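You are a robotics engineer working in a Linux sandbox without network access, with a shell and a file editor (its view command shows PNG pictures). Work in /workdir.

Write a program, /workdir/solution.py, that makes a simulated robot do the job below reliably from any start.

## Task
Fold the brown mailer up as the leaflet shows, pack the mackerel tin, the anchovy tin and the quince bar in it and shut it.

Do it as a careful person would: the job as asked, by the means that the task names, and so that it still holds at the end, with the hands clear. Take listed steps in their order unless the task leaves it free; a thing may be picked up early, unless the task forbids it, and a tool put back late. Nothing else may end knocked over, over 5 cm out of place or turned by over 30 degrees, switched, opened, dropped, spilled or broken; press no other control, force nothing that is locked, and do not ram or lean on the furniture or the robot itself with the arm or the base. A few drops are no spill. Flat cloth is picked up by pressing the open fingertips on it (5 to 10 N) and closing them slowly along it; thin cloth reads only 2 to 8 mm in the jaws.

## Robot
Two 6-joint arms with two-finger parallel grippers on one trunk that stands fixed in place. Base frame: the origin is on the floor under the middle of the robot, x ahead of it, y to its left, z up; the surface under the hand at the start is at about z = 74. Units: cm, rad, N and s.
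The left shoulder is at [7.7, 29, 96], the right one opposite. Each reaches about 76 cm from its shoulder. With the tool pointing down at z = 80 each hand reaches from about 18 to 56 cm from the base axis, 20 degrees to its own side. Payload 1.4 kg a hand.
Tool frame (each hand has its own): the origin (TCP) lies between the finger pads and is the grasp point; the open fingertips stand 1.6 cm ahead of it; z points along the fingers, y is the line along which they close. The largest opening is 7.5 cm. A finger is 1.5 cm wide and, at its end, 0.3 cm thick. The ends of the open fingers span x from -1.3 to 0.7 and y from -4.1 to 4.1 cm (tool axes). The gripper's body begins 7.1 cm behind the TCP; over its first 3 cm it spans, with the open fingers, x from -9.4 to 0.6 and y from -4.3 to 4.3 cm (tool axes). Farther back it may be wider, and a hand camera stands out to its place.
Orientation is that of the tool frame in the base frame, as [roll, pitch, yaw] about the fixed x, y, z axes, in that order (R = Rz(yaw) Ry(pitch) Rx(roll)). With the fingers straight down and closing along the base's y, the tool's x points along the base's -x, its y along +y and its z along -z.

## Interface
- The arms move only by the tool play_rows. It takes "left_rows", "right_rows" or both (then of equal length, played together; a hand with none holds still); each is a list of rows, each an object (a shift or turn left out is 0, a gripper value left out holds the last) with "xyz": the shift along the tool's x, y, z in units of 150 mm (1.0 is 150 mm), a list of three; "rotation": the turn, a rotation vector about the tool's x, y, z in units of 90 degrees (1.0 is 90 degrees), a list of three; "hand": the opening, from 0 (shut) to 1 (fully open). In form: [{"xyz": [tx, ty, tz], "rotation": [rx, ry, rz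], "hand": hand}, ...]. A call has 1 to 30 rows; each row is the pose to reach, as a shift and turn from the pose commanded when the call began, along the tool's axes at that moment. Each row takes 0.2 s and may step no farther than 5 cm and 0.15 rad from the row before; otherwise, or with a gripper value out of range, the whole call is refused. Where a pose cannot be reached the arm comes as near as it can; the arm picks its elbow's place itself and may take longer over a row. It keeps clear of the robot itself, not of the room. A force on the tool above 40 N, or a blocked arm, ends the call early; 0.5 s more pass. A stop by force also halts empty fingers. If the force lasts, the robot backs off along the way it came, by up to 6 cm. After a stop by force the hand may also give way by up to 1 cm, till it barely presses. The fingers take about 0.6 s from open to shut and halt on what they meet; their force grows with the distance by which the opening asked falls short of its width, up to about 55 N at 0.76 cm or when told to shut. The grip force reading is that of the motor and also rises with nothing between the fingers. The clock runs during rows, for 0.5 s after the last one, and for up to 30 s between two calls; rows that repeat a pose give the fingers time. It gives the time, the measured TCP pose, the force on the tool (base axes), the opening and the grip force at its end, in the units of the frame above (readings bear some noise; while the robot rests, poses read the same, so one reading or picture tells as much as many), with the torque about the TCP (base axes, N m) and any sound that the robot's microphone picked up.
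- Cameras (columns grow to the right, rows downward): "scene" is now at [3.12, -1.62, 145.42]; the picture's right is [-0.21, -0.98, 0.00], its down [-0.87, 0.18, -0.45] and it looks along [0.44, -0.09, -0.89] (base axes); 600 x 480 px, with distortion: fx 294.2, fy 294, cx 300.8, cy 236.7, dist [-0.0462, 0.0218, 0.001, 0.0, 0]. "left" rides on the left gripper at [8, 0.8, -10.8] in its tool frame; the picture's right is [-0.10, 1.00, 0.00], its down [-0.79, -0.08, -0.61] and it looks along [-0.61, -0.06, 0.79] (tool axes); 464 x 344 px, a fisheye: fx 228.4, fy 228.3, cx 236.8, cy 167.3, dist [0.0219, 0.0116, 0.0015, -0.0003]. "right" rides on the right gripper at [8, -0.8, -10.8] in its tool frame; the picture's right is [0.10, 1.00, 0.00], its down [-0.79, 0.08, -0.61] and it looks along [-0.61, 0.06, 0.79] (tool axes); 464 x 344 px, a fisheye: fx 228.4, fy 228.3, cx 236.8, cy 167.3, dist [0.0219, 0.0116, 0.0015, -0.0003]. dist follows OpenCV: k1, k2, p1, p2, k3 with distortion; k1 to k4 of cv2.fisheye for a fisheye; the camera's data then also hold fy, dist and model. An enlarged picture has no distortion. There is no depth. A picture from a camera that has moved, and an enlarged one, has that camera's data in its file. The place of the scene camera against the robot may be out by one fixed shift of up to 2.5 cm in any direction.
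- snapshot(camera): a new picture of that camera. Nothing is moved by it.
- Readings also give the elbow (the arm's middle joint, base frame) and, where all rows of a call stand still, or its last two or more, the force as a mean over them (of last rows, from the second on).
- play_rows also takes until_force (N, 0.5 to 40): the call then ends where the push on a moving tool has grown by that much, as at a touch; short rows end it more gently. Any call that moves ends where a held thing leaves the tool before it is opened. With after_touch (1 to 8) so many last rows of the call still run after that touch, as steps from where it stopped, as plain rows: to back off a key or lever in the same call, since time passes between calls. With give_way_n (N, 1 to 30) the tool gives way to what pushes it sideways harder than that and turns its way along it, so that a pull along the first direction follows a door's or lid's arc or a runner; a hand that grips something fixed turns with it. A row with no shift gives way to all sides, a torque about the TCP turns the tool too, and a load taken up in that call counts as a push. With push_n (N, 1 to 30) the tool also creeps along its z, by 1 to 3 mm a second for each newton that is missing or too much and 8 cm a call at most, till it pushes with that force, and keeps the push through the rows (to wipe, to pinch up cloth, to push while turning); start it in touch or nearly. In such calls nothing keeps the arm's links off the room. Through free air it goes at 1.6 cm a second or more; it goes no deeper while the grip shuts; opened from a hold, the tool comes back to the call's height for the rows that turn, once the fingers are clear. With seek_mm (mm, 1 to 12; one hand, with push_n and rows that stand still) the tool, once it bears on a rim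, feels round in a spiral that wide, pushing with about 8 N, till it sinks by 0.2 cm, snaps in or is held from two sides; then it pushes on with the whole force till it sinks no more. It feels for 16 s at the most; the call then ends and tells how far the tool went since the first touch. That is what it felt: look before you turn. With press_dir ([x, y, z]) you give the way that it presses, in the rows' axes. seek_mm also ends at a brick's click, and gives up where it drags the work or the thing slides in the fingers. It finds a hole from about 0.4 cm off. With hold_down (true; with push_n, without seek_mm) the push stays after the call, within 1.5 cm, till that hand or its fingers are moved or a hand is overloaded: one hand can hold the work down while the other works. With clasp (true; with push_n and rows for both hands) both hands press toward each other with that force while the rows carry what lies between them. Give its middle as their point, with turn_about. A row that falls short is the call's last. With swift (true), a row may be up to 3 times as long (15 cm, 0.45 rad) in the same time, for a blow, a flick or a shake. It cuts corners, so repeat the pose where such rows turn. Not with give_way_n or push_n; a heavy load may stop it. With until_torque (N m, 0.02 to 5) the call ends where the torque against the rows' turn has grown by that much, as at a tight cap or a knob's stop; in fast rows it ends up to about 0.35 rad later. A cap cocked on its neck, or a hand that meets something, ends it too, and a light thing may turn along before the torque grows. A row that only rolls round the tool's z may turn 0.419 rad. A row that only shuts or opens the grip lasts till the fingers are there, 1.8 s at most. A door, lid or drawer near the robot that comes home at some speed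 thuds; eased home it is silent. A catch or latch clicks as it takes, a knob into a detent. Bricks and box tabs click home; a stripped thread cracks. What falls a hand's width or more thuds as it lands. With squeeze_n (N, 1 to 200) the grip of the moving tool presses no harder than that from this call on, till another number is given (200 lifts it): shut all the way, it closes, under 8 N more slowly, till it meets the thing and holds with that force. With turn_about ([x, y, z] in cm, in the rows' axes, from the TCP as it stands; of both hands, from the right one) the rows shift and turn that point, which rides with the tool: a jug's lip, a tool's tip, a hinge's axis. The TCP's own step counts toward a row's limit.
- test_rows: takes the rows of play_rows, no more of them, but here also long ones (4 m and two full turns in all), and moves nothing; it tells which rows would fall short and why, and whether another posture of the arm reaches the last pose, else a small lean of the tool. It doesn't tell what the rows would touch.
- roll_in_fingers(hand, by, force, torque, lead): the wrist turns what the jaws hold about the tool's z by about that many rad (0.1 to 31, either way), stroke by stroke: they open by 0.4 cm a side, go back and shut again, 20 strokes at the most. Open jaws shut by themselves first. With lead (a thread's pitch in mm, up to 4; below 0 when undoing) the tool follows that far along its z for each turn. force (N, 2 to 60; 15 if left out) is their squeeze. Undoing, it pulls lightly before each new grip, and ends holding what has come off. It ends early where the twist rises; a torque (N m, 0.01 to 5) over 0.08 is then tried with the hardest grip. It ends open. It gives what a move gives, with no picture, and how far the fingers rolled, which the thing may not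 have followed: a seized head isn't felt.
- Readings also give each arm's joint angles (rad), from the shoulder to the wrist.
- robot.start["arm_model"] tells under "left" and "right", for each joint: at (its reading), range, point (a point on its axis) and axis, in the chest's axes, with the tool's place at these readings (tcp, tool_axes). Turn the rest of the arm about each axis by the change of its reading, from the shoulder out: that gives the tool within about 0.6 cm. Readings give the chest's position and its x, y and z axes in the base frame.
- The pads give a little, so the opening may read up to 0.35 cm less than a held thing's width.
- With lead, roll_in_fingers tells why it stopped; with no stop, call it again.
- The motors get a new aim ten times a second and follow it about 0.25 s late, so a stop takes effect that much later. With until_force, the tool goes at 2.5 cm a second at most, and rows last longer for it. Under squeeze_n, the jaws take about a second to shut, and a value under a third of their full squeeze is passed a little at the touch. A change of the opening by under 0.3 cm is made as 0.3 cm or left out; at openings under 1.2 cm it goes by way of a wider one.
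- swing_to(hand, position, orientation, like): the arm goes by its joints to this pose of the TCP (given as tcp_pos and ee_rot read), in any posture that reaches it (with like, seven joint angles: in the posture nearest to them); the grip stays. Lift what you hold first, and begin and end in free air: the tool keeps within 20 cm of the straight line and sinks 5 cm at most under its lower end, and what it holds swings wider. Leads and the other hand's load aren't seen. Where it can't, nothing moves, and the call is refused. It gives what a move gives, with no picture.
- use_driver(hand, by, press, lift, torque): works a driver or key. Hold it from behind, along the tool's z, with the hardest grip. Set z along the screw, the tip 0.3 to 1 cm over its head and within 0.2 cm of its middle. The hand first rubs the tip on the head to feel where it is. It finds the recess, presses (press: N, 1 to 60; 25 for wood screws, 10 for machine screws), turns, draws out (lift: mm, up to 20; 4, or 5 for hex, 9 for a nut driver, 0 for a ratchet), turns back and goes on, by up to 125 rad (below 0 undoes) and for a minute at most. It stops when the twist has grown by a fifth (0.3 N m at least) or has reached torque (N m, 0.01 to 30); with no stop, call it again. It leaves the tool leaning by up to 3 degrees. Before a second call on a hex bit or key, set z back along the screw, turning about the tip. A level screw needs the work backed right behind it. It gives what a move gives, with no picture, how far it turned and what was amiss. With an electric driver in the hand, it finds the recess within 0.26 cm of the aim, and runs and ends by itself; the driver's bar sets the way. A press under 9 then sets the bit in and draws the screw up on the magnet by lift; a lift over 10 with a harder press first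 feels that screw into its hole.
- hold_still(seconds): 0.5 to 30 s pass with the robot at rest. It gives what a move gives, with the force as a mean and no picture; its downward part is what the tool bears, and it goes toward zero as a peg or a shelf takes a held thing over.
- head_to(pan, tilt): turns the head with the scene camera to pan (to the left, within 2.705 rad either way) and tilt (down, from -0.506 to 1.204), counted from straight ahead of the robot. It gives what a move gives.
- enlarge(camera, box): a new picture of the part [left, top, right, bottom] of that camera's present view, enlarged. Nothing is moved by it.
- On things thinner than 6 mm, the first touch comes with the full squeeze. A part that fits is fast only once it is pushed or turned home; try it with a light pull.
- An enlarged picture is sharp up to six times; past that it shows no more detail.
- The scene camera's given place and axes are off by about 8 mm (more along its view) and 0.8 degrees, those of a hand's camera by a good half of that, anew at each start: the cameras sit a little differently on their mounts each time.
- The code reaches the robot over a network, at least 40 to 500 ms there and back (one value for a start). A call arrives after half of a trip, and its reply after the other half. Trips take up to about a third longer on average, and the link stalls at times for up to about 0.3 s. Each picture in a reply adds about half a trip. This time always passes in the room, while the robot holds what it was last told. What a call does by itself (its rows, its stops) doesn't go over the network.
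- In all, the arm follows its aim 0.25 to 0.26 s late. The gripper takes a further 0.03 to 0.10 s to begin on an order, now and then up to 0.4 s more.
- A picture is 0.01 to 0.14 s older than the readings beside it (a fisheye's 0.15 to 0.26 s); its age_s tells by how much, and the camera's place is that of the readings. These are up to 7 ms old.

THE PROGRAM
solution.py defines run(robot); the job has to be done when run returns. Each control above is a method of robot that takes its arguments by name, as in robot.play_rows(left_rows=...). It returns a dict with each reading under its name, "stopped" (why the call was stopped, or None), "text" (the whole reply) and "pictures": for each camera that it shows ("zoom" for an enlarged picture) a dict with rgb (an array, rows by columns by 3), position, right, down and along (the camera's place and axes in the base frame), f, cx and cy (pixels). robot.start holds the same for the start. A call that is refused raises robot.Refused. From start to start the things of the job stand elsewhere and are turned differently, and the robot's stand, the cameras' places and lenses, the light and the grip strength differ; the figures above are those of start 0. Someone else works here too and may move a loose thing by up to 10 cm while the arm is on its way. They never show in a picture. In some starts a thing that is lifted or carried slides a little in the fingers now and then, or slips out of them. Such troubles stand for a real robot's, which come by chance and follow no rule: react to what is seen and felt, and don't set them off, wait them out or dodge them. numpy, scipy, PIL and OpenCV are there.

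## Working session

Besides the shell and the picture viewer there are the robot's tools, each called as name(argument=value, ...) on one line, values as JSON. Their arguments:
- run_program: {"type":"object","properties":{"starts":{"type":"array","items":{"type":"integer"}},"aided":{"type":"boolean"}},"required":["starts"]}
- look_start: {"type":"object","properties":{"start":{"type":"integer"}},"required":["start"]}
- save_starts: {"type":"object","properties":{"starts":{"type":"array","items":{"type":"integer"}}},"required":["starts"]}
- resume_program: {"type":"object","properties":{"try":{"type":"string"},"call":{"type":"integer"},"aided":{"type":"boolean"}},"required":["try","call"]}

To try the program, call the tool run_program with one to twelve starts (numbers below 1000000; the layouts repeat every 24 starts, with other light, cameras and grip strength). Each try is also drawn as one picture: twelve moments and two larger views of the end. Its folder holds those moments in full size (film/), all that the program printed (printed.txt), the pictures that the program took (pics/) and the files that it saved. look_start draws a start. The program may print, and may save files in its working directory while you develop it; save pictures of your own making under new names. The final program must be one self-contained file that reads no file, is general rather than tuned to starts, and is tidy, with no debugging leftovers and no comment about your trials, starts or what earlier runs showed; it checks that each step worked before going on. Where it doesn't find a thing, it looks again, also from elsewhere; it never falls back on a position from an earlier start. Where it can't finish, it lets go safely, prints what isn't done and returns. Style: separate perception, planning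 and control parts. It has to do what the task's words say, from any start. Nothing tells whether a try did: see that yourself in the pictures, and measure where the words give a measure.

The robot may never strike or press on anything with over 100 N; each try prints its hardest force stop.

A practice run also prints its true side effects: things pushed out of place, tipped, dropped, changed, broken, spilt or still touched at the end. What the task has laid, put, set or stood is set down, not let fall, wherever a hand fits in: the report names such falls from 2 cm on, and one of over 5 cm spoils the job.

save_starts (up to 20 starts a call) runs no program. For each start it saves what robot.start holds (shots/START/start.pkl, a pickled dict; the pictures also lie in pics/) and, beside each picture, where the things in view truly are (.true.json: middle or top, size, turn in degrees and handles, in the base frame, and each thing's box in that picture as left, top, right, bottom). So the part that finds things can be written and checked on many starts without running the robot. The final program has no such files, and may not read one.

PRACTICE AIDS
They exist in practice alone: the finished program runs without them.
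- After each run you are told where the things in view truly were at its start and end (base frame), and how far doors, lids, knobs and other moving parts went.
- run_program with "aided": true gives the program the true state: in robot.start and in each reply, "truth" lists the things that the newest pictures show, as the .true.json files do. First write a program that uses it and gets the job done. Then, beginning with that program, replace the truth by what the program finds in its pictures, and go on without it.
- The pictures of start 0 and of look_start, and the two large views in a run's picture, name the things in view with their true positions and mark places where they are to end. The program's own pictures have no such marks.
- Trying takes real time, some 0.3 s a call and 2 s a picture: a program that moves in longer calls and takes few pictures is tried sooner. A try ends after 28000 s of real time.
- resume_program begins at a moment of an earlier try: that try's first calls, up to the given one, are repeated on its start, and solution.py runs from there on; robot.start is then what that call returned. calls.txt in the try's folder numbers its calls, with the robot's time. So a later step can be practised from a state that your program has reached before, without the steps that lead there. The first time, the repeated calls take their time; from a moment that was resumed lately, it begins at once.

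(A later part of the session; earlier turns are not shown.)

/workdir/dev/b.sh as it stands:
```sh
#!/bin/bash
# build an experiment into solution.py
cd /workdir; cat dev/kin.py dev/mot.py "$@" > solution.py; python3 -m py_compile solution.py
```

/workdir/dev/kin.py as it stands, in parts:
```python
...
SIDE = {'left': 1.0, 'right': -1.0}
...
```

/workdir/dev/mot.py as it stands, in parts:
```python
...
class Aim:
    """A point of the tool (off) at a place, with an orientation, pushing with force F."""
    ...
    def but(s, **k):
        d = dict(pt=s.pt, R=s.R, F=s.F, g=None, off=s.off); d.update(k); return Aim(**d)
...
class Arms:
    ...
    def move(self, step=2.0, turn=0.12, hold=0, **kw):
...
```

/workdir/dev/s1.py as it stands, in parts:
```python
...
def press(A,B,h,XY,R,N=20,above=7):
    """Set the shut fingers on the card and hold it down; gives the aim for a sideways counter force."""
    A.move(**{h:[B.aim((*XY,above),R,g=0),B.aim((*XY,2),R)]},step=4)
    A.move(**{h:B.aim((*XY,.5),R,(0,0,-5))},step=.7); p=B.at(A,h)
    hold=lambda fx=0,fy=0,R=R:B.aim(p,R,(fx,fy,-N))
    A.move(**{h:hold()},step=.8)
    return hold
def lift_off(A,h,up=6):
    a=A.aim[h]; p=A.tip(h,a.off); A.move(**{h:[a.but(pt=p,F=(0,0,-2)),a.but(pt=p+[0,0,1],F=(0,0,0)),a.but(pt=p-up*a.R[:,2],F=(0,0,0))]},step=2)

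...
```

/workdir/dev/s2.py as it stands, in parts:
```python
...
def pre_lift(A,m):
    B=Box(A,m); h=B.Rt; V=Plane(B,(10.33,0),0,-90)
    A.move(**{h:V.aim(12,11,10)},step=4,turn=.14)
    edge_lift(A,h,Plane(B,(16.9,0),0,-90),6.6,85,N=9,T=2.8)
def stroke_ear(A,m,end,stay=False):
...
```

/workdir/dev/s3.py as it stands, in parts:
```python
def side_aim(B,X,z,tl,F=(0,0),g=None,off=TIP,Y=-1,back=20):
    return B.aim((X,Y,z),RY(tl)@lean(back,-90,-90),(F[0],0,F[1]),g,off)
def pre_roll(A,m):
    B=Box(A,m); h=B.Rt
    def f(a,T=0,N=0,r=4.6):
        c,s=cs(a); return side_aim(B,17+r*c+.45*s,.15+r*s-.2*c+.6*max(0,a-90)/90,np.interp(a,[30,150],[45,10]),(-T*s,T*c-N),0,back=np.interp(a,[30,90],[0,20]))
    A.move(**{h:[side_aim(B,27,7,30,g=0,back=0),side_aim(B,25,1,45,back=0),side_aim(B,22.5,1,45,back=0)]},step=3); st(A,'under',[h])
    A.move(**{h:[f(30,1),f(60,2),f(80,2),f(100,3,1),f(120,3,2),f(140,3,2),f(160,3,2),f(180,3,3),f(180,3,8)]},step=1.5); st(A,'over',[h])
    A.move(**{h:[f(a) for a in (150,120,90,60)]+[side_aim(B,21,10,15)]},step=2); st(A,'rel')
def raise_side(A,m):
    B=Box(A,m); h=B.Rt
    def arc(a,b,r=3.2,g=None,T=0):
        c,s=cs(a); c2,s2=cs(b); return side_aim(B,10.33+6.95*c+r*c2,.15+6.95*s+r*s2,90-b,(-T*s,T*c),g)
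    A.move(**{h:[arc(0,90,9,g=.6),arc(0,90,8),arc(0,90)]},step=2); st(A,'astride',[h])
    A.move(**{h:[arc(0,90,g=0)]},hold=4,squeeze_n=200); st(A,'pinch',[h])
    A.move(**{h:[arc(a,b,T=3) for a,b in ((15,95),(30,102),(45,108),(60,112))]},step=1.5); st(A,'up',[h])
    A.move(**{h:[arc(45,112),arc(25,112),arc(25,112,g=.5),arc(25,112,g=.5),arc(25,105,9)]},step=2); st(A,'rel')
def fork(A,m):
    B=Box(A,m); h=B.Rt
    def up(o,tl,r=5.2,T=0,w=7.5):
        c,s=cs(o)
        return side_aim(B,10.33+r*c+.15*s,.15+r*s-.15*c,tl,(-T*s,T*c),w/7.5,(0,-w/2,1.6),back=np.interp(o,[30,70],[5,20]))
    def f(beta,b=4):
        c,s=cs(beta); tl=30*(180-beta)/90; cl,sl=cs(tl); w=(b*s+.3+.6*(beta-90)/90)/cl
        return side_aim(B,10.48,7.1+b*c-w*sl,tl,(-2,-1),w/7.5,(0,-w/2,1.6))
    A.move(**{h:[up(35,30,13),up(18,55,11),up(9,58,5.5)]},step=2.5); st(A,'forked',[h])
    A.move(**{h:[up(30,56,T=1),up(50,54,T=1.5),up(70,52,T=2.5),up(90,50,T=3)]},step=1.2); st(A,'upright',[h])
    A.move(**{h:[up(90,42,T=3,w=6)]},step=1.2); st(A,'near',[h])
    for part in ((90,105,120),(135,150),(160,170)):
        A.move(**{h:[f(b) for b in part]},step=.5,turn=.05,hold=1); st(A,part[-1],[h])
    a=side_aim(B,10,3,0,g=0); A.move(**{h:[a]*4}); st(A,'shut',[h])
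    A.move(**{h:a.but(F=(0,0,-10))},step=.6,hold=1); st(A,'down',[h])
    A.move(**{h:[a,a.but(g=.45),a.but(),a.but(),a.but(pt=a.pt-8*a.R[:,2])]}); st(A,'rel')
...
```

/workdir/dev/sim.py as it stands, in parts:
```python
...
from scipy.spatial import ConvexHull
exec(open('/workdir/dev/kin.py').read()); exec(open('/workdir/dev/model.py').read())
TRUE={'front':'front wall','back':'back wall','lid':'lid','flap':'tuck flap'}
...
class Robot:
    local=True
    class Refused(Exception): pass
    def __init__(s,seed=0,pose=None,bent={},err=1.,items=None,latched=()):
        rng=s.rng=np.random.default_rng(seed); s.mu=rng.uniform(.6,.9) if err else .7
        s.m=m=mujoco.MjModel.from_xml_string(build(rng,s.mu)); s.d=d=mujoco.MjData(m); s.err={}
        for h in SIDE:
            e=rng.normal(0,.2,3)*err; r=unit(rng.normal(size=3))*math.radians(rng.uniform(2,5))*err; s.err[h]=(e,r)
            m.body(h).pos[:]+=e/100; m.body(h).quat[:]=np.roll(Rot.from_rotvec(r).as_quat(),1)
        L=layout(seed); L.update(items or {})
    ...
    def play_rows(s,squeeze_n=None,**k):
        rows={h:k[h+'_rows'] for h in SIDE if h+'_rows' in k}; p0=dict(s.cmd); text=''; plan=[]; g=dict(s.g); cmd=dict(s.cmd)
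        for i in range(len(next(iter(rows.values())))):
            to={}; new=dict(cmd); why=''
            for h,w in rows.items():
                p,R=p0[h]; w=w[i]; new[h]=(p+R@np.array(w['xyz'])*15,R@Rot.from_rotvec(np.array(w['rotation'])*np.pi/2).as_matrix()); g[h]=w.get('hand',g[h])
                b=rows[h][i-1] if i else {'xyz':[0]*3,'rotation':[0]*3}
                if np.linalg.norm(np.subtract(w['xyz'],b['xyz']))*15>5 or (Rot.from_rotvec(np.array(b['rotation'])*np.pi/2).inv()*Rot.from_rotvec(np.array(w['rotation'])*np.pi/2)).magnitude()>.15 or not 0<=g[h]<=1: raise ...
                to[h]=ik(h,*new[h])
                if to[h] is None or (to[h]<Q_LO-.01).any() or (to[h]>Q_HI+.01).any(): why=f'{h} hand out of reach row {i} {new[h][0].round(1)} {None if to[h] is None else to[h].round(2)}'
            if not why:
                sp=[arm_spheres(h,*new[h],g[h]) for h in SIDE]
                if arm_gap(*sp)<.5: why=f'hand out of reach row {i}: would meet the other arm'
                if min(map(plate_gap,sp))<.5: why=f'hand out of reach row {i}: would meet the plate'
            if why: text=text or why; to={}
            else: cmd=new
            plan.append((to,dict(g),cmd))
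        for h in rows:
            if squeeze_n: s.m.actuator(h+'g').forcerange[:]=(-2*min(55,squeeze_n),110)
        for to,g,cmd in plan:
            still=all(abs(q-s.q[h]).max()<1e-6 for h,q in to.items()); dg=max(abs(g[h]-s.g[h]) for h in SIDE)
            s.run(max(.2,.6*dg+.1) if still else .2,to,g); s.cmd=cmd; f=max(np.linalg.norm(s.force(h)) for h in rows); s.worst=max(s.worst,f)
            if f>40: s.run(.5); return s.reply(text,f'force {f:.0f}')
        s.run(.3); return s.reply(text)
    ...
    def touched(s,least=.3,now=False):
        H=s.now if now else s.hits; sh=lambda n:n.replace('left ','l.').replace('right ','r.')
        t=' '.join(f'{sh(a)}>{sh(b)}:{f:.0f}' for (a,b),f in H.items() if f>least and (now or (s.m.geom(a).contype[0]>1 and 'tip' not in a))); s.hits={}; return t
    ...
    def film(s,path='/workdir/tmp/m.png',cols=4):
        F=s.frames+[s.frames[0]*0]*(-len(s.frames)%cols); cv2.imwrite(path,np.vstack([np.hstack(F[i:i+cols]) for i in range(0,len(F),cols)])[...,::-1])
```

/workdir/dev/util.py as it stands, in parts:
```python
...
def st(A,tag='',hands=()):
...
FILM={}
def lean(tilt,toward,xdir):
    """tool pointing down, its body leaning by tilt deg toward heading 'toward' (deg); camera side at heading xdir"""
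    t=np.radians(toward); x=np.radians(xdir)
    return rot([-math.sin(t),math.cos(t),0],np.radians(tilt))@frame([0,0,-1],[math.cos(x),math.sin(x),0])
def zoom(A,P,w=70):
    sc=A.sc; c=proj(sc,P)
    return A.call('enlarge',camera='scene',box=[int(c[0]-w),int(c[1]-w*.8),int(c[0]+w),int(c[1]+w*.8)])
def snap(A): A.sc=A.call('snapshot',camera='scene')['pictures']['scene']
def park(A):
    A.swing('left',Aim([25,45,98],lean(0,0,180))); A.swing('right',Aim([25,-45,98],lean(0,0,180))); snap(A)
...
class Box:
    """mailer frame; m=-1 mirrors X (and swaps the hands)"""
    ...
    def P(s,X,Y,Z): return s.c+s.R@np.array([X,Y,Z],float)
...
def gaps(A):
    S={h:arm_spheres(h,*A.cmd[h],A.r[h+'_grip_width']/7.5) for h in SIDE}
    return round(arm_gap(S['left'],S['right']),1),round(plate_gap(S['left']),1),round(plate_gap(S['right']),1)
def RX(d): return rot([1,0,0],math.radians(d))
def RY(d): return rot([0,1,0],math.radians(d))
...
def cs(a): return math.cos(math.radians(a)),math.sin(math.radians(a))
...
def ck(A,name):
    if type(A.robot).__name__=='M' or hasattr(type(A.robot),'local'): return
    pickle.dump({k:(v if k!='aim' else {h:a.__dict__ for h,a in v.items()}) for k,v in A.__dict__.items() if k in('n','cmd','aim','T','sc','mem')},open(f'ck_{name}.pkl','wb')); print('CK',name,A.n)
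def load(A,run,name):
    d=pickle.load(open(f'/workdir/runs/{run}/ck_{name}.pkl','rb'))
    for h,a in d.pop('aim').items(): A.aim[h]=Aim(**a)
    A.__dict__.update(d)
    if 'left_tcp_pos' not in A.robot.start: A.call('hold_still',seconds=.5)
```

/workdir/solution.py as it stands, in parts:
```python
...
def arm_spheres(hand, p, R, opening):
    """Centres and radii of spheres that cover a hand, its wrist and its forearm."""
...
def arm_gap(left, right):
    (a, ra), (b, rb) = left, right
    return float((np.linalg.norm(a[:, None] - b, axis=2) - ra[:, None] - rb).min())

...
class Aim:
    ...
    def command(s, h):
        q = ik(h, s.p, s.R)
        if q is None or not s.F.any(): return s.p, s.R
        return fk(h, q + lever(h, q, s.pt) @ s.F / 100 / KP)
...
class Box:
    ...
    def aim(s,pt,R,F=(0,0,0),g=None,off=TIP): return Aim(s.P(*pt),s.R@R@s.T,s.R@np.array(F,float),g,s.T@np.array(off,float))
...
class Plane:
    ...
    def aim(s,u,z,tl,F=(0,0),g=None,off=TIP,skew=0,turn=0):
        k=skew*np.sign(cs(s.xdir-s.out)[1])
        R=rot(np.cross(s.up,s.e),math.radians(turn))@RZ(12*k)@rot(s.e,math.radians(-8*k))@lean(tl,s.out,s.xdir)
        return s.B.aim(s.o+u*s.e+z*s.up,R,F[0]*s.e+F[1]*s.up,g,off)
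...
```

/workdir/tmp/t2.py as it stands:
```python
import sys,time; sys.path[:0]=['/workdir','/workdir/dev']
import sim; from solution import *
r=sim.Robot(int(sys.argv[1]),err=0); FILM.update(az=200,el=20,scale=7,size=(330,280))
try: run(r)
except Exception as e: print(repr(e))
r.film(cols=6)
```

```bash
cd /workdir
cat > dev/e1.py <<'E'
def run(robot):
    A=Arms(robot); load(A,'067_start23','ears2')
    lift_off(A,'left',3); press(A,Box(A),'left',(-1,-1.5),RX(20)@lean(8,180,-100),N=22,above=4); snap(A); st(A,'held')
    pre_lift(A,1); ck(A,'pre'); pre_roll(A,1); snap(A); raise_side(A,1); ck(A,'raised')
    lift_off(A,'left',10); snap(A); stroke_ear(A,-1,-1); snap(A); stroke_ear(A,-1,1,True); snap(A); ck(A,'str')
    fork(A,1); ck(A,'fork'); zoom(A,Box(A).P(8,-1,4),40)
E
dev/b.sh dev/util.py dev/s1.py dev/s2.py dev/s3.py dev/e1.py
```

```text
(no output)
```

resume_program(try="067_start23", call=100, aided=true)

```text
start 23: the program ran to its end; ended at 310 s after 41 calls; force stops 0; side effects: prize box left front ear is still touched; prize box left back ear is still touched; picture: runs/068_start23/film.png
truly, at the start (base frame, cm): brown mailer middle [43.9, 2.1, 74.1], turned 170.0 degrees; mackerel tin middle [63.2, 33.2, 75.0], turned 96.0 degrees; brown mailer inside top [43.8, 1.7, 74.3], turned 170.0 degrees; anchovy tin middle [47.4, 36.6, 74.9], turned -20.0 degrees; quince bar middle [51.7, -30.6, 74.9], turned 93.0 degrees; brown mailer right back ear middle [29.5, -4.8, 74.1], turned to 0.0 degrees (shut 90.0, open 0.0); brown mailer right lid wing middle [29.1, -14.6, 74.1], turned to 0.0 degrees (shut 90.0, open 0.0); brown mailer right front ear middle [32.9, 13.7, 74.1], turned to -0.0 degrees (shut 90.0, open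 0.0); brown mailer back wall middle [42.2, -7.3, 74.1], turned to -0.0 degrees (shut 90.0, open 0.0); brown mailer lid middle [40.5, -16.5, 74.1], turned to 0.0 degrees (shut 90.0, open 0.0); brown mailer right outer wall middle [30.6, 4.5, 74.1], turned to -0.0 degrees (shut 90.0, open 0.0); brown mailer right wall top middle [27.2, 5.2, 74.1], turned to 0.0 degrees (shut 90.0, open 0.0); brown mailer right inner wall middle [23.8, 5.8, 74.1], turned to 0.0 degrees (shut 90.0, open 0.0); brown mailer front wall middle [45.6, 11.5, 74.1], turned to 0.0 degrees (shut 90.0, open 0.0); brown mailer tuck flap middle [38.8, -25.4, 74.1], turned to -0.0 degrees (shut 90.0, open 0.0); brown mailer left lid wing middle [51.8, -18.7, 74.1], turned to 0.0 degrees (shut 90.0, open 0.0)
truly, at the end (base frame, cm): brown mailer middle [38.8, 0.6, 74.1], turned -91.0 degrees; mackerel tin middle [63.2, 33.2, 75.0], turned 96.0 degrees; brown mailer inside top [39.2, 0.6, 74.3], turned -91.0 degrees; anchovy tin middle [47.4, 36.6, 74.9], turned -20.0 degrees; quince bar middle [51.7, -30.6, 74.9], turned 93.0 degrees; brown mailer left front ear middle [35.2, 10.2, 77.3], turned to 98.3 degrees (shut 90.0, open 0.0); brown mailer left back ear middle [42.8, 10.4, 77.5], turned to 92.2 degrees (shut 90.0, open 0.0); brown mailer right inner wall middle [38.6, -10.8, 80.6], turned to 84.5 degrees (shut 90.0, open 0.0); brown mailer right front ear middle [34.9, -9.4, 77.3], turned to 88.0 degrees (shut 90.0, open 0.0); brown mailer right wall top middle [38.5, -13.7, 79.4], turned to 27.6 degrees (shut 90.0, open 0.0); brown mailer left outer wall middle [39.0, 14.1, 74.2], turned to 0.6 degrees (shut 90.0, open 0.0); brown mailer right outer wall middle [38.6, -11.7, 76.6], turned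 to 51.7 degrees (shut 90.0, open 0.0); brown mailer left lid wing middle [46.9, 12.0, 86.7], turned to 0.0 degrees (shut 90.0, open 0.0); brown mailer front wall middle [32.2, 0.7, 77.3], turned to 86.8 degrees (shut 90.0, open 0.0); brown mailer back wall middle [45.5, 0.5, 77.3], turned to 83.0 degrees (shut 90.0, open 0.0); brown mailer left wall top middle [39.0, 17.6, 74.2], turned to 0.0 degrees (shut 90.0, open 0.0)
truly, parts that move: brown mailer right back ear turns from 90 (shut) to 0 (open) degrees: 0 at the start, -30.3 to 164.3 on the way, 89.9 at the end; brown mailer right lid wing turns from 90 (shut) to 0 (open) degrees: 0 at the start, 0 to 0.4 on the way, 0.4 at the end; brown mailer right front ear turns from 90 (shut) to 0 (open) degrees: -0 at the start, -13.7 to 170 on the way, 88 at the end; brown mailer back wall turns from 90 (shut) to 0 (open) degrees: -0 at the start, -0 to 149.6 on the way, 83 at the end; brown mailer lid turns from 90 (shut) to 0 (open) degrees: 0 at the start, -13 to 10.3 on the way, -0.1 at the end; brown mailer right outer wall turns from 90 (shut) to 0 (open) degrees: -0 at the start, -0.1 to 90.5 on the way, 51.7 at the end; brown mailer right wall top turns from 90 (shut) to 0 (open) degrees: 0 at the start, -0.1 to 57.6 on the way, 27.6 at the end; brown mailer right inner wall turns from 90 (shut) to 0 (open) degrees: 0 at the start, 0 to 154.3 on the way, 84.5 at the end
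105 held box 39.0,0.2,74.1 -91 t0 F=73 B=66 lfe=90 lbe=85 rfe=88 rbe=85 
110 lift u0 -0.3 z-0.0,0.0 end r6.5 a51/85 rt=9 ri=46  |r 20.7,-0.5,5.0 F -9.5,0.2,-6.5
111 rel rt=-0 ri=28 
CK pre 111
112 under  |r 22.7,-1.0,0.8 F -0.3,0.0,0.5
113 over rt=26 ri=154  |r 13.5,-1.6,0.6 F -1.6,0.4,-12.0
114 rel rt=10 ri=83 
116 astride  |r 17.2,-0.8,3.8 F -0.0,1.0,-3.1 w4.5
117 pinch rt=8 ri=81  |r 17.3,-0.9,3.6 F -0.2,0.6,-2.2 w0.21
  # 118 the right forearm leant on something, up to 9 N
118 up ro=56 ri=46  |r 12.7,-0.9,9.4 F -2.3,-0.4,3.2 w0.21
  # 119 the right forearm leant on something, up to 6 N
119 rel ro=25 ri=74 
CK raised 119
123 on  |l -10.9,-2.5,6.1 F -0.1,0.2,-1.4 w5.28
124 down F=92  |l -10.9,-1.2,5.5 F 0.6,0.4,-3.9 w2.89
125 up F=87 
128 on  |l -11.0,2.2,6.1 F 0.3,0.3,-1.5 w6.08
129 down lfe=92  |l -10.9,0.6,5.0 F 0.5,-0.4,-4.0 w2.83
130 stay lbe=87  |l -10.9,0.5,4.9 F -0.3,-1.0,-12.2 w3.07
CK str 131
132 forked  |r 16.0,-0.6,1.1 F -1.1,0.1,-0.3
133 upright rfe=90 rbe=90 ro=90  |r 10.3,-1.2,5.3 F -2.8,0.3,-1.3
134 near lfe=94  |r 10.2,-1.2,5.3 F -2.3,0.3,-0.8 w6.01
135 120 lfe=96 lbe=91 rt=12 ri=103  |r 10.2,-0.9,4.1 F -1.5,0.7,-3.9 w4.24
136 150 box 38.8,0.6,74.1 -91 t0 lfe=98 rt=16 ri=131  |r 10.3,-0.9,3.6 F -1.3,1.0,-3.8 w2.57
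137 170 B=83 lbe=92 rt=37 ri=126  |r 10.1,-0.9,3.7 F -1.2,1.5,-4.4 w1.64
138 shut rt=52 ri=124  |r 9.9,-0.8,3.7 F 0.3,0.9,-3.7 w0.91
139 down rt=58 ri=122  |r 10.0,-0.9,3.6 F -0.3,1.2,-13.8 w0.83
140 rel rfe=88 ro=52 rt=28 ri=84 
CK fork 140
```

```bash
cd /workdir
python3 - <<'E'
s=open('/workdir/dev/s3.py').read()
s=s[:s.index("    A.move(**{h:a.but(F=(0,0,-10))}")]+'''
def seat(A,m):
    B=Box(A,m); h,o=B.Rt,B.L
    f=lambda X,z,F=(0,0):side_aim(B,X,z,-48,F,0,Y=-1.5,back=20)
    lift_off(A,o,3); A.move(**{o:[side_aim(B,-5,9,-20,g=0),f(3,4),f(8,1.8),f(9.3,1.5,(4,-1))]},step=2.5); st(A,'foot',[o])
    def over(tl,N=0,a=2.6):
        c,s=cs(tl); w=1.05*c+a*s+.25
        return side_aim(B,10.48,6.8-a,tl,(-4,-N),w/7.5,(0,-w/2,1.6))
    A.move(**{h:[over(t) for t in (5,20,35,50)]},hold=1); st(A,'leant',[h,o])
    for N in (8,14,20,25,30):
        A.move(**{h:over(50,N)},step=.7,hold=1); st(A,N,[h,o])
    A.move(**{h:over(50,0)},step=1.2); st(A,'eased')
    A.move(**{o:[f(8,1.8),f(3,4)],h:[over(50,0,3.5),over(30,0,3.5)]}); st(A,'rel')
'''
open('/workdir/dev/s3.py','w').write(s)
E
cat > dev/e1.py <<'E'
def run(robot):
    A=Arms(robot); load(A,'068_start23','str')
    fork(A,1); ck(A,'fork'); seat(A,1); ck(A,'seat'); zoom(A,Box(A).P(8,-1,4),40)
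E
dev/b.sh dev/util.py dev/s1.py dev/s2.py dev/s3.py dev/e1.py
cat > tmp/t1.py <<'E'
import sys,time; sys.path[:0]=['/workdir','/workdir/dev']
import sim,solution; from solution import *
b={'front':(160,86),'back':(160,84)}; b.update({f'{s} {e} ear':(165,86) for s in SIDE for e in('front','back')})
b['right inner']=(155,85); b['right outer']=(55,23)
r=sim.Robot(int(sys.argv[1]),(39,0,-90),b,err=int(sys.argv[2]),items={'mackerel tin':(33,46,0),'anchovy tin':(45,48,0),'quince bar':(38,-42,0)}); A=Arms(r); t=time.time()
snap(A); press(A,Box(A),'left',(-4.5,-1.5),RX(20)@lean(15,180,-100),N=22,above=11); fork(A,1)
FILM.update(az=180,el=25,scale=9,size=(330,280),at=(40,-8,82))
try: seat(A,1)
except Exception as e: print(repr(e))
r.film(cols=5)
E
python3 tmp/t1.py 23 0
```

```text
5 forked box 39.0,0.0,74.2 -90 t0 F=86 B=82 lfe=86 lbe=86 rfe=86 rbe=86 ro=23 ri=83  |r 16.0,-0.5,1.1 F -1.1,0.3,-0.3  
6 upright rfe=89 rbe=89 ro=88 ri=81  |r 10.7,-0.7,5.3 F -3.1,-0.6,-0.6  
7 near ro=90  |r 10.6,-0.8,5.4 F -3.0,-0.4,-1.8 w5.98  
8 120 rt=2 ri=110  |r 10.5,-0.8,4.3 F -2.7,1.0,-5.8 w4.21  
9 150 rt=4 ri=135  |r 10.5,-0.7,4.1 F -2.4,1.3,-6.6 w2.75  
10 170 B=84 rt=30 ri=131  |r 10.4,-0.7,4.0 F -2.1,1.2,-6.3 w1.66  
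11 shut rt=57 ri=123  |r 10.0,-0.7,4.0 F -0.8,0.9,-5.9 w0.82  r.mid1>r.inner:23
  # 13 hand out of reach row 12: would meet the other arm
RuntimeError('None')Traceback (most recent call last):
  File "/workdir/tmp/t1.py", line 10, in <module>
    r.film(cols=5)
    ~~~~~~^^^^^^^^
  File "/workdir/dev/sim.py", line 176, in film
    F=s.frames+[s.frames[0]*0]*(-len(s.frames)%cols); cv2.imwrite(path,np.vstack([np.hstack(F[i:i+cols]) for i in range(0,len(F),cols)])[...,::-1])
                ~~~~~~~~^^^
IndexError: list index out of range
```

```bash
cd /workdir; python3 - <<'E'
s=open('/workdir/dev/s3.py').read()
l="    lift_off(A,o,3); A.move(**{o:[side_aim(B,-5,9,-20,g=0),f(3,4),f(8,1.8),f(9.3,1.5,(4,-1))]},step=2.5); st(A,'foot',[o])\n"
s=s.replace(l,"").replace("    A.move(**{h:[over(t) for t in (5,20,35,50)]}","    A.move(**{h:[over(t) for t in (5,15,25)]})\n"+l.replace("f(8,1.8)","f(6,2.2)")+"    A.move(**{h:[over(t) for t in (35,50)]}")
open('/workdir/dev/s3.py','w').write(s)
E
dev/b.sh dev/util.py dev/s1.py dev/s2.py dev/s3.py dev/e1.py;python3 tmp/t1.py 23 0 | tail -n +8
```

```text
  # 14 hand out of reach row 11: would meet the other arm
RuntimeError('None')Traceback (most recent call last):
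  File "/workdir/tmp/t1.py", line 10, in <module>
    r.film(cols=5)
    ~~~~~~^^^^^^^^
  File "/workdir/dev/sim.py", line 176, in film
    F=s.frames+[s.frames[0]*0]*(-len(s.frames)%cols); cv2.imwrite(path,np.vstack([np.hstack(F[i:i+cols]) for i in range(0,len(F),cols)])[...,::-1])
                ~~~~~~~~^^^
IndexError: list index out of range
```

```bash
cd /workdir; cat > tmp/t.py <<'E'
import sys; sys.path[:0]=['/workdir']
from solution import *
B=Box(None,pose=(39,0,-90))
def over(tl,N=0,a=2.6,Y=-1):
    c,s=cs(tl); w=1.05*c+a*s+.25
    return side_aim(B,10.48,6.8-a,tl,(-4,-N),w/7.5,(0,-w/2,1.6),Y=Y)
for xd in (-90,-60,-30):
  for tl in (40,48,56):
    for Y in (-3.5,-1.5,2):
      a=B.aim((9.3,Y,1.5),lean(tl,195,xd),(3,0,-1)); L=arm_spheres('left',*a.command('left'),0); L0=arm_spheres('left',a.p,a.R,0)
      print(xd,tl,Y,[round(arm_gap(L,arm_spheres('right',*b.command('right'),b.g)),1) for b in (over(0),over(25),over(50),over(50,25))],round((L0[0][:,2]-L0[1])[6:].min()-74,1))
E
python3 tmp/t.py
```

```text
-90 40 -3.5 [-1.0, 0.2, 0.2, 4.4] 1.4
-90 40 -1.5 [-0.9, 0.2, 0.4, 5.3] 1.4
-90 40 2 [-1.0, 0.4, 1.6, 7.4] 1.4
-90 48 -3.5 [-0.3, 0.3, 0.8, 4.5] 1.3
-90 48 -1.5 [0.0, 0.6, 1.0, 5.5] 1.3
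-90 48 2 [-0.2, 0.7, 1.9, 7.6] 1.3
-90 56 -3.5 [0.1, 0.5, 1.5, 4.6] 1.3
-90 56 -1.5 [0.2, 1.0, 1.4, 5.6] 1.3
-90 56 2 [0.1, 1.0, 2.5, 7.8] 1.3
-60 40 -3.5 [-0.5, 1.0, 1.5, 4.5] 1.4
-60 40 -1.5 [-0.5, 0.3, 0.5, 5.5] 1.4
-60 40 2 [-0.4, 0.8, 2.0, 7.5] 1.4
-60 48 -3.5 [0.4, 1.6, 2.0, 4.6] 1.3
-60 48 -1.5 [0.6, 0.8, 1.1, 5.6] 1.3
-60 48 2 [0.2, 1.1, 2.3, 7.7] 1.3
-60 56 -3.5 [1.2, 2.3, 2.5, 4.6] 1.3
-60 56 -1.5 [1.4, 1.5, 1.7, 5.7] 1.3
-60 56 2 [0.5, 1.5, 2.7, 7.9] 1.3
-30 40 -3.5 [-1.6, 1.8, 1.9, 4.5] 1.4
-30 40 -1.5 [-1.5, 0.3, 0.6, 5.5] 1.4
-30 40 2 [-1.7, -0.0, 1.9, 7.6] 1.4
-30 48 -3.5 [0.0, 2.5, 2.4, 4.6] 0.8
-30 48 -1.5 [0.3, 0.8, 1.2, 5.6] 0.8
-30 48 2 [-0.7, 1.2, 2.5, 7.8] 0.8
-30 56 -3.5 [1.7, 3.0, 2.8, 4.6] -0.7
-30 56 -1.5 [1.3, 1.5, 1.8, 5.7] -0.7
-30 56 2 [0.6, 1.8, 2.8, 7.9] -0.7
```

```bash
cd /workdir; python3 - <<'E'
s=open('/workdir/dev/s3.py').read()
s=s.replace("side_aim(B,X,z,-48,F,0,Y=-1.5,back=20)","B.aim((X,-3.7,z),lean(48,190,-60),(F[0],0,F[1]),0)")
open('/workdir/dev/s3.py','w').write(s)
E
dev/b.sh dev/util.py dev/s1.py dev/s2.py dev/s3.py dev/e1.py;python3 tmp/t1.py 23 0 | tail -n +8
```

```text
14 foot box 36.4,0.5,74.4 -75 t2 Ld=-2 rt=44 ri=126  |l 8.4,-3.4,1.3 F 6.4,-1.5,-2.1  l.knob>lid:1
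15 leant box 36.1,0.3,74.7 -73 t4 rt=46  |r 10.7,-0.5,4.6 F -2.8,0.1,2.1 w2.93 |l 8.6,-3.4,1.6 F 4.6,-1.5,-1.4  l.knob>lid:1
  # 16 hand out of reach row 3: would meet the other arm
RuntimeError('None')
```

```bash
cd /workdir; python3 - <<'E'
s=open('/workdir/dev/s3.py').read()
s=s.replace("lean(48,190,-60)","lean(56,198,-62)").replace("    A.move(**{h:[over(t) for t in (5,15,25)]})\n","    A.move(**{h:A.aim[h].but(F=(0,0,-12))})\n").replace("f(6,2.2),f(9.3,1.5,(4,-1))]},step=2.5)","f(6,1.5),f(9.1,.9,(1,0)),f(9.1,.5,(1.5,-6))]},step=2.5)").replace("for t in (35,50)","for t in (10,20,35,50)").replace("f(3,4),f(6","f(1,5),f(6")
open('/workdir/dev/s3.py','w').write(s)
E
dev/b.sh dev/util.py dev/s1.py dev/s2.py dev/s3.py dev/e1.py;python3 tmp/t1.py 23 0 | tail -n +8
```

```text
14 foot box 38.5,0.1,74.2 -88 t0 F=84  |l 8.5,-1.8,1.0 F 3.6,-1.5,-6.0  r.mid1>r.inner:42 r.mid-1>r.outer:31 l.body>front:15 l.body>l.back ear:1
15 leant box 38.2,0.1,74.2 -87 t0 rt=44 ri=125  |r 10.6,-1.6,3.7 F -4.9,2.0,1.8 w3.01 |l 8.5,-2.0,0.5 F 2.8,-1.5,-5.3  
16 8  |r 10.6,-1.5,3.7 F -4.7,1.7,-6.3 w3.0 |l 8.5,-2.0,0.5 F 2.8,-1.5,-5.3  
17 14  |r 10.6,-1.5,3.7 F -4.5,1.3,-12.3 w3.02 |l 8.5,-2.0,0.5 F 2.8,-1.5,-5.3  
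18 20  |r 10.5,-1.5,3.7 F -4.1,0.9,-18.2 w3.04 |l 8.5,-2.0,0.5 F 2.9,-1.5,-5.3  
19 25 B=86  |r 10.5,-1.5,3.7 F -3.9,0.6,-23.1 w3.07 |l 8.5,-2.0,0.5 F 2.9,-1.5,-5.3  
20 30 rt=45  |r 10.5,-1.5,3.6 F -3.6,0.3,-27.9 w3.09 |l 8.5,-2.0,0.5 F 2.9,-1.5,-5.3  
21 eased   l.body>front:2
22 rel box 37.7,3.0,74.2 -85 t0 ro=83 rt=30 ri=95   
```

```bash
cd /workdir; python3 - <<'E'
s=open('/workdir/tmp/t1.py').read()
s=s.replace("try: seat","""def st2(A,tag,h=()):
    st(A,tag,h)
    if tag in ('leant',30): print('     ',r.touched(now=True))
solution.st=st2
try: seat""").replace("az=180,el=25,scale=9,size=(330,280),at=(40,-8,82)","az=180,el=30,scale=22,size=(330,280),at=(38,-9,79)")
open('/workdir/tmp/t1.py','w').write(s)
E
python3 tmp/t1.py 23 0 | grep '^   '
```

```text
      l.tip1>base:11 r.front ear>r.outer:12 r.front ear>r.inner:17 r.back ear>r.outer:5 r.back ear>r.inner:2 r.tip-1>r.outer:12 l.tip-1>r.inner:6 r.tip1>r.inner:7
      l.tip1>base:10 r.front ear>r.outer:6 r.front ear>r.inner:10 r.back ear>r.outer:2 r.back ear>r.inner:3 r.tip-1>r.outer:15 l.tip-1>r.inner:4 r.tip1>r.inner:24
```

View /workdir/tmp/m.png

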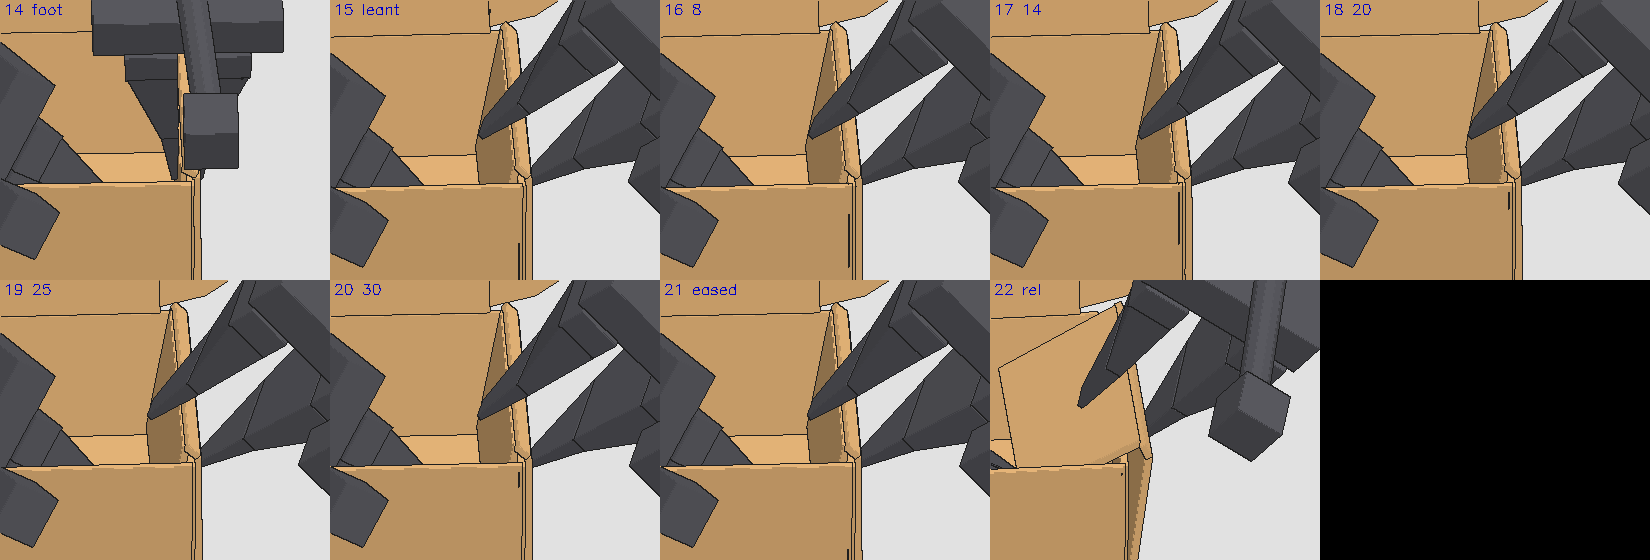

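```bash
cd /workdir; python3 - <<'E'
s=open('/workdir/dev/s3.py').read()
s=s[:s.index("def seat")]+'''def seat(A,m):
    B=Box(A,m); h,o=B.Rt,B.L
    jaw=lambda g,F=(0,0):side_aim(B,10,3,0,F,g,Y=-2.5,back=35)
    A.move(**{h:[A.aim[h].but(g=.19)]*3+[jaw(.19,(-1,0))]},turn=.06); st(A,'loose',[h])
    A.move(**{h:[jaw(0)]*3+[jaw(0,(0,-6))]}); st(A,'tight',[h])
    f=lambda X,z,N=0:B.aim((X,2.5+(X-10)*.25,z),lean(42,200,20),(0,0,-N),0,(-2,0,.15))
    lift_off(A,o,3); A.move(**{o:[f(-5,11),f(9.7,9),f(9.7,7.8)]},step=2.5); st(A,'over',[o]); print(gaps(A))
    A.move(**{o:f(9.7,7,5)},step=.7); A.move(**{h:[jaw(0),jaw(.19,(-1,0))]},hold=2); st(A,'on',[h,o])
    for N in (10,15,20,24,28):
        A.move(**{o:f(9.7,7,N)},step=.7,hold=1); st(A,N,[o]); print(gaps(A))
        if N>12: A.move(**{h:jaw(0)},hold=2); st(A,'sq',[h]); A.move(**{h:jaw(.19,(-1,0))},hold=2)
    A.move(**{o:[f(9.7,7),f(9.7,9),f(0,11)]},step=1.2); st(A,'eased')
    A.move(**{h:[jaw(.5)]},hold=3); st(A,'rel')
'''
open('/workdir/dev/s3.py','w').write(s)
E
sed -i "s/('leant',30)/('on',28)/; s/scale=22/scale=9/" tmp/t1.py
dev/b.sh dev/util.py dev/s1.py dev/s2.py dev/s3.py dev/e1.py;python3 tmp/t1.py 23 0 | tail -n +8
```

```text
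12 loose rt=43 ri=125  |r 9.7,-0.7,3.8 F -1.3,-3.0,1.7 w1.45  
13 tight rt=57 ri=123  |r 10.0,-0.7,3.8 F -0.9,-2.3,-5.5 w0.82  r.mid-1>r.outer:26 r.mid1>r.inner:22
  !reach left [37.5  3.8 85.4] [0.42 0.34 2.29 0.04 1.1  2.11]
  !reach left [37.7  3.8 85.8] [ 0.42  0.32  2.32 -0.    1.09  2.24]
  !reach left [38.   3.9 86.1] [ 0.43  0.31  2.35 -0.05  1.08  2.37]
  !reach left [38.2  3.9 86.4] [ 0.43  0.29  2.38 -0.1   1.08  2.5 ]
  !reach left [38.7  1.8 86.2] [ 0.49  0.34  2.33 -0.12  1.11  2.55]
  !reach left [39.3 -0.3 85.9] [ 0.53  0.39  2.27 -0.14  1.14  2.6 ]
  !reach left [39.8 -2.4 85.6] [ 0.58  0.44  2.21 -0.14  1.16  2.64]
  !reach left [40.4 -4.5 85.3] [ 0.62  0.5   2.14 -0.14  1.19  2.67]
  !reach left [40.9 -6.6 85. ] [ 0.66  0.55  2.07 -0.13  1.21  2.71]
  !reach left [41.4 -8.7 84.7] [ 0.69  0.61  1.99 -0.11  1.23  2.73]
  !reach left [ 42.  -10.8  84.4] [ 0.72  0.66  1.9  -0.09  1.25  2.76]
  !reach left [ 42.  -10.8  83.2] [ 0.72  0.69  1.91 -0.13  1.25  2.76]
  # 15 left hand out of reach row 15 [37.5  3.8 85.4] [0.42 0.34 2.29 0.04 1.1  2.11]
RuntimeError('None')
```

```bash
cd /workdir; python3 - <<'E'
s=open('/workdir/dev/s3.py').read()
s=s.replace("(0,-w/2,1.6),back=np.interp(o,[30,70],[5,20]))","(0,-w/2,1.6),Y=np.interp(o,[30,70],[-1,1.5]),back=np.interp(o,[30,70],[10,32]))").replace("w/7.5,(0,-w/2,1.6))\n    A.move(**{h:[up(35","w/7.5,(0,-w/2,1.6),Y=1.5,back=32)\n    A.move(**{h:[up(35").replace("side_aim(B,10,3,0,g=0)","side_aim(B,10,3,0,g=0,Y=1.5,back=32)").replace("Y=-2.5,back=35","Y=1.5,back=32")
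s=s.replace("    A.move(**{h:[A.aim[h].but(g=.19)]*3+[jaw(.19,(-1,0))]},turn=.06); st(A,'loose',[h])\n","").replace("[jaw(0)]*3+[jaw(0,(0,-6))]","[jaw(0,(0,-3))]")
s=s.replace("B.aim((X,2.5+(X-10)*.25,z),lean(42,200,20),(0,0,-N),0,(-2,0,.15))","B.aim((X,-4.8,z),lean(55,180,-90),(0,0,-N),0,(0,.55,-.2))")
open('/workdir/dev/s3.py','w').write(s)
E
dev/b.sh dev/util.py dev/s1.py dev/s2.py dev/s3.py dev/e1.py;python3 tmp/t1.py 23 0 
```

```text
5 forked box 39.0,0.0,74.2 -90 t0 F=86 B=82 lfe=86 lbe=86 rfe=86 rbe=86 ro=23 ri=83  |r 16.0,-0.4,1.1 F -1.1,0.3,-0.3  
6 upright rfe=89 rbe=88 ro=83 ri=79  |r 11.1,0.6,4.4 F -3.9,0.6,-0.5  
7 near ro=85  |r 11.0,0.5,4.6 F -2.8,0.3,-0.3 w5.99  
8 120 box 39.1,0.3,74.2 -89 t0 ro=90 rt=3 ri=114  |r 10.6,1.0,4.1 F -2.5,2.8,-6.2 w4.21  
9 150 rt=7 ri=136  |r 10.5,1.1,3.8 F -2.0,2.8,-6.1 w2.77  
10 170 rt=36 ri=128  |r 10.4,1.1,3.8 F -1.7,2.6,-5.8 w1.64  
11 shut B=84 rt=57 ri=122  |r 10.0,1.1,3.7 F -0.6,3.1,-6.9 w0.83  r.mid1>r.inner:19 r.mid-1>r.outer:7
12 tight  |r 10.0,1.1,3.7 F -0.8,3.2,-9.9 w0.82  r.mid-1>r.outer:24 r.mid1>r.inner:5
  # 14 hand out of reach row 11: would meet the other arm
RuntimeError('None')
```

```bash
cd /workdir; cat > tmp/t.py <<'E'
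import sys; sys.path[:0]=['/workdir']
from solution import *
B=Box(None,pose=(39,0,-90))
for back,YR in ((32,1.5),(20,-1),(25,1),(45,4.5)):
 b=side_aim(B,10,3,0,g=0,Y=YR,back=back); R=arm_spheres('right',*b.command('right'),.19)
 for xd in (-100,-90,-70):
  print(back,YR,xd,[(tl,[round(arm_gap(arm_spheres('left',*B.aim((9.7,-4.8,z),lean(tl,180,xd),(0,0,-N),0,(0,.45,.4)).command('left'),0),R),1) for z,N in((8,0),(7,5),(7,25))]) for tl in (55,65,75)])
E
python3 tmp/t.py
```

```text
32 1.5 -100 [(55, [-0.7, 1.0, 5.4]), (65, [-0.3, 1.3, 7.8]), (75, [-0.5, 1.6, 9.2])]
32 1.5 -90 [(55, [-0.6, 1.3, 6.1]), (65, [-0.5, 1.6, 8.3]), (75, [-0.6, 1.9, 9.9])]
32 1.5 -70 [(55, [-0.3, 1.2, 7.5]), (65, [-0.4, 2.2, 9.3]), (75, [-0.3, 2.3, 10.3])]
20 -1 -100 [(55, [-0.8, 0.5, 5.5]), (65, [-0.7, 0.8, 7.8]), (75, [-0.2, 0.9, 9.0])]
20 -1 -90 [(55, [-0.5, 0.9, 6.2]), (65, [-0.1, 1.0, 8.4]), (75, [0.0, 1.0, 9.7])]
20 -1 -70 [(55, [-0.3, 1.1, 7.5]), (65, [0.0, 1.3, 9.6]), (75, [0.1, 1.2, 10.0])]
25 1 -100 [(55, [-0.7, 0.5, 5.4]), (65, [-0.3, 1.4, 7.7]), (75, [-0.2, 1.7, 9.2])]
25 1 -90 [(55, [-0.4, 1.4, 6.1]), (65, [-0.2, 1.8, 8.3]), (75, [-0.1, 1.9, 9.9])]
25 1 -70 [(55, [-0.3, 1.3, 7.4]), (65, [-0.2, 2.4, 9.3]), (75, [0.0, 2.4, 10.8])]
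45 4.5 -100 [(55, [-1.0, 0.5, 5.2]), (65, [-0.5, 1.4, 7.3]), (75, [-0.5, 1.9, 8.9])]
45 4.5 -90 [(55, [-0.4, 0.9, 5.9]), (65, [-0.3, 1.8, 7.7]), (75, [-0.2, 2.3, 9.3])]
45 4.5 -70 [(55, [0.1, 1.7, 6.9]), (65, [0.2, 2.5, 8.7]), (75, [0.3, 3.0, 9.9])]
```

```bash
cd /workdir; python3 - <<'E'
s=open('/workdir/dev/s3.py').read()
s=s.replace("B.aim((X,-4.8,z),lean(55,180,-90),(0,0,-N),0,(0,.55,-.2))","B.aim((X,-5.2,z),lean(60,180,-75),(0,0,-N),0,(0,.45,.5))").replace("f(9.7,9),f(9.7,7.8)","f(5,8.3),f(8.5,7.6),f(9.7,7.2)")
open('/workdir/dev/s3.py','w').write(s)
E
dev/b.sh dev/util.py dev/s1.py dev/s2.py dev/s3.py dev/e1.py;python3 tmp/t1.py 23 0 | tail -n +8
```

```text
12 tight  |r 10.0,1.1,3.7 F -0.8,3.2,-9.9 w0.82  r.mid-1>r.outer:24 r.mid1>r.inner:5
  # 14 hand out of reach row 15: would meet the other arm
RuntimeError('None')
```

```bash
cd /workdir; sed -i 's/if arm_gap(\*sp)<.5/if arm_gap(*sp)<s.gap/; s/^    local=True/    local=True; gap=.5/' dev/sim.py; sed -i 's/A=Arms(r); t=/A=Arms(r); r.gap=-1; t=/' tmp/t1.py; sed -i 's/f(9.7,7.2)/f(9.5,7,1)/' dev/s3.py; dev/b.sh dev/util.py dev/s1.py dev/s2.py dev/s3.py dev/e1.py; python3 tmp/t1.py 23 0 | tail -n +8
```

```text
12 tight  |r 10.0,1.1,3.7 F -0.8,3.2,-9.9 w0.82  r.mid-1>r.outer:24 r.mid1>r.inner:5
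14 over box 39.6,0.1,74.2 -89 t0 F=84 B=87 lfe=83 lbe=84 rbe=90 rt=55 ri=124  |l 8.7,-5.7,7.3 F 4.2,0.0,-2.7  r.mid-1>r.outer:37 r.mid1>r.inner:86
(0.5, 4.4, 5.8)
16 on rt=50 ri=121  |r 9.7,1.1,3.3 F -1.2,0.2,-0.9 w1.44 |l 8.7,-5.6,7.3 F 3.8,-0.4,-6.8  r.mid-1>r.outer:25 r.mid1>r.inner:25
      r.front ear>r.outer:2 r.front ear>r.inner:4 r.back ear>r.inner:1 r.tip-1>r.outer:4 l.tip1>r.top:5 l.tip1>r.inner:3 r.tip1>r.inner:3
17 10  |l 8.7,-5.6,7.3 F 3.8,-0.4,-11.7  
(3.0, 3.3, 6.4)
18 15  |l 8.7,-5.6,7.2 F 3.7,-0.4,-16.7  
(5.2, 3.6, 6.4)
19 sq rt=57 ri=123  |r 10.0,1.1,3.3 F -0.6,0.1,-0.7 w0.83  r.mid-1>r.outer:25 r.mid1>r.inner:25
21 20 rt=53 ri=117  |l 8.7,-5.6,7.2 F 3.6,-0.5,-21.9  
(6.6, 4.4, 6.4)
22 sq rt=58 ri=122  |r 10.0,1.1,3.3 F -0.6,0.1,-0.8 w0.82  r.mid-1>r.outer:21 r.mid1>r.inner:33
24 24 ri=114  |l 8.7,-5.6,7.2 F 3.5,-0.6,-25.9  
(7.5, 5.2, 6.4)
25 sq ri=121  |r 10.0,1.1,3.3 F -0.6,0.2,-0.9 w0.84  r.mid-1>r.outer:28 r.mid1>r.inner:20
27 28 ri=112  |l 8.7,-5.6,7.1 F 3.5,-0.6,-29.9  
      r.tip-1>r.outer:2 l.tip1>r.top:5 l.tip-1>r.top:2 l.tip1>r.inner:24 r.tip1>r.inner:1
(8.3, 6.0, 6.4)
28 sq rt=60 ri=120  |r 10.0,1.1,3.3 F -0.5,0.3,-0.9 w0.84  r.mid-1>r.outer:31 r.mid1>r.inner:9
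30 eased rt=48 ri=122   r.mid-1>r.outer:2
31 rel ro=88 rt=38 ri=109   
```

```bash
cd /workdir
python3 - <<'E'
s=open('/workdir/dev/s3.py').read()
s=s[:s.index("def seat")]+'''def let_go(A,h):
    a=A.aim[h]; A.move(**{h:[a,a.but(g=.45),a.but(),a.but(),a.but(pt=a.pt-8*a.R[:,2])]}); st(A,'rel')
def hold_outer(A,m):
    B=Box(A,m); return press(A,B,B.L,(14.3,-1),RY(-35)@lean(20,-90,-90),N=24,above=10)
def top_crease(A,m,S=11):
    B=Box(A,m); h,o=B.Rt,B.L; held=A.aim[o]
    def arc(b,T=0,g=None,r=2.3):
        c,s=cs(b-20); return side_aim(B,17,.3,90-b,(-T*s,T*c),g,(0,0,1.6+r),back=np.interp(b,[45,90],[0,20]))
    brace=lambda b,T:held.but(F=B.R@np.array([T*cs(b-20)[1]*.7,0,-26]))
    A.move(**{h:[side_aim(B,26,10,30,g=.55,back=0),arc(45,r=7.5),arc(45)]},step=3); st(A,'astride',[h])
    A.move(**{h:[arc(45,g=0)]},hold=4,squeeze_n=200); st(A,'pinch',[h])
    for b,T in ((45,S/2),(45,S),(60,S),(75,S),(90,S)):
        A.move(**{h:arc(b,T),o:brace(b,T)},step=1.2); st(A,b,[h,o]); print(gaps(A))
    A.move(**{h:arc(70),o:brace(0,0)},step=1.2); st(A,'eased',[h]); let_go(A,h)
'''
open('/workdir/dev/s3.py','w').write(s)
E
cat > dev/e1.py <<'E'
def run(robot):
    A=Arms(robot); park(A); B=Box(A)
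    A.move(left=Aim([30,25,92],lean(0,0,-150)),right=Aim([30,-35,92],lean(0,0,180)),step=4)
    hold_outer(A,1); snap(A); st(A,'held')
    pre_lift(A,1); snap(A)
    ck(A,'pre'); top_crease(A,1); ck(A,'top')
E
dev/b.sh dev/util.py dev/s1.py dev/s2.py dev/s3.py dev/e1.py; python3 tmp/t2.py 4
```

```text
8 held box 41.0,2.1,74.1 -90 t0   
13 lift u0 0.1 z0.1,0.1 end r6.5 a48/85 rt=6 ri=45  |r 21.4,-0.0,5.0 F -9.5,-0.8,-4.7  
14 rel rt=0 ri=27   
16 astride ri=1  |r 20.4,-0.4,-0.3 F -11.3,1.1,-5.7 w4.13  
17 pinch ri=24  |r 17.2,-0.5,0.7 F -0.5,0.4,0.1  
18 45  |r 15.6,-0.6,2.4 F -0.9,-0.4,0.1 |l 13.8,-1.2,0.5 F 2.2,0.3,-26.0  
(10.2, 6.7, 10.2)
19 45  |r 14.0,-0.9,4.9 F -0.8,-0.4,0.2 |l 13.8,-1.2,0.5 F 3.8,0.3,-26.0  
(8.2, 6.6, 10.3)
20 60  |r 12.2,0.0,4.9 F -0.6,0.4,-1.0 |l 13.8,-1.2,0.5 F 5.4,0.3,-26.0  
(6.0, 6.5, 9.2)
21 75  |r 10.6,1.1,4.4 F -0.3,0.5,-0.8 |l 13.8,-1.2,0.5 F 6.7,0.2,-25.9  
(4.0, 6.5, 8.3)
22 90  |r 9.0,1.8,3.6 F 0.0,0.5,-0.3 |l 13.9,-1.2,0.5 F 7.5,0.2,-25.8  
(1.8, 6.5, 7.3)
23 eased  |r 17.1,-0.7,0.5 F -0.0,-0.4,0.5  
24 rel   
```

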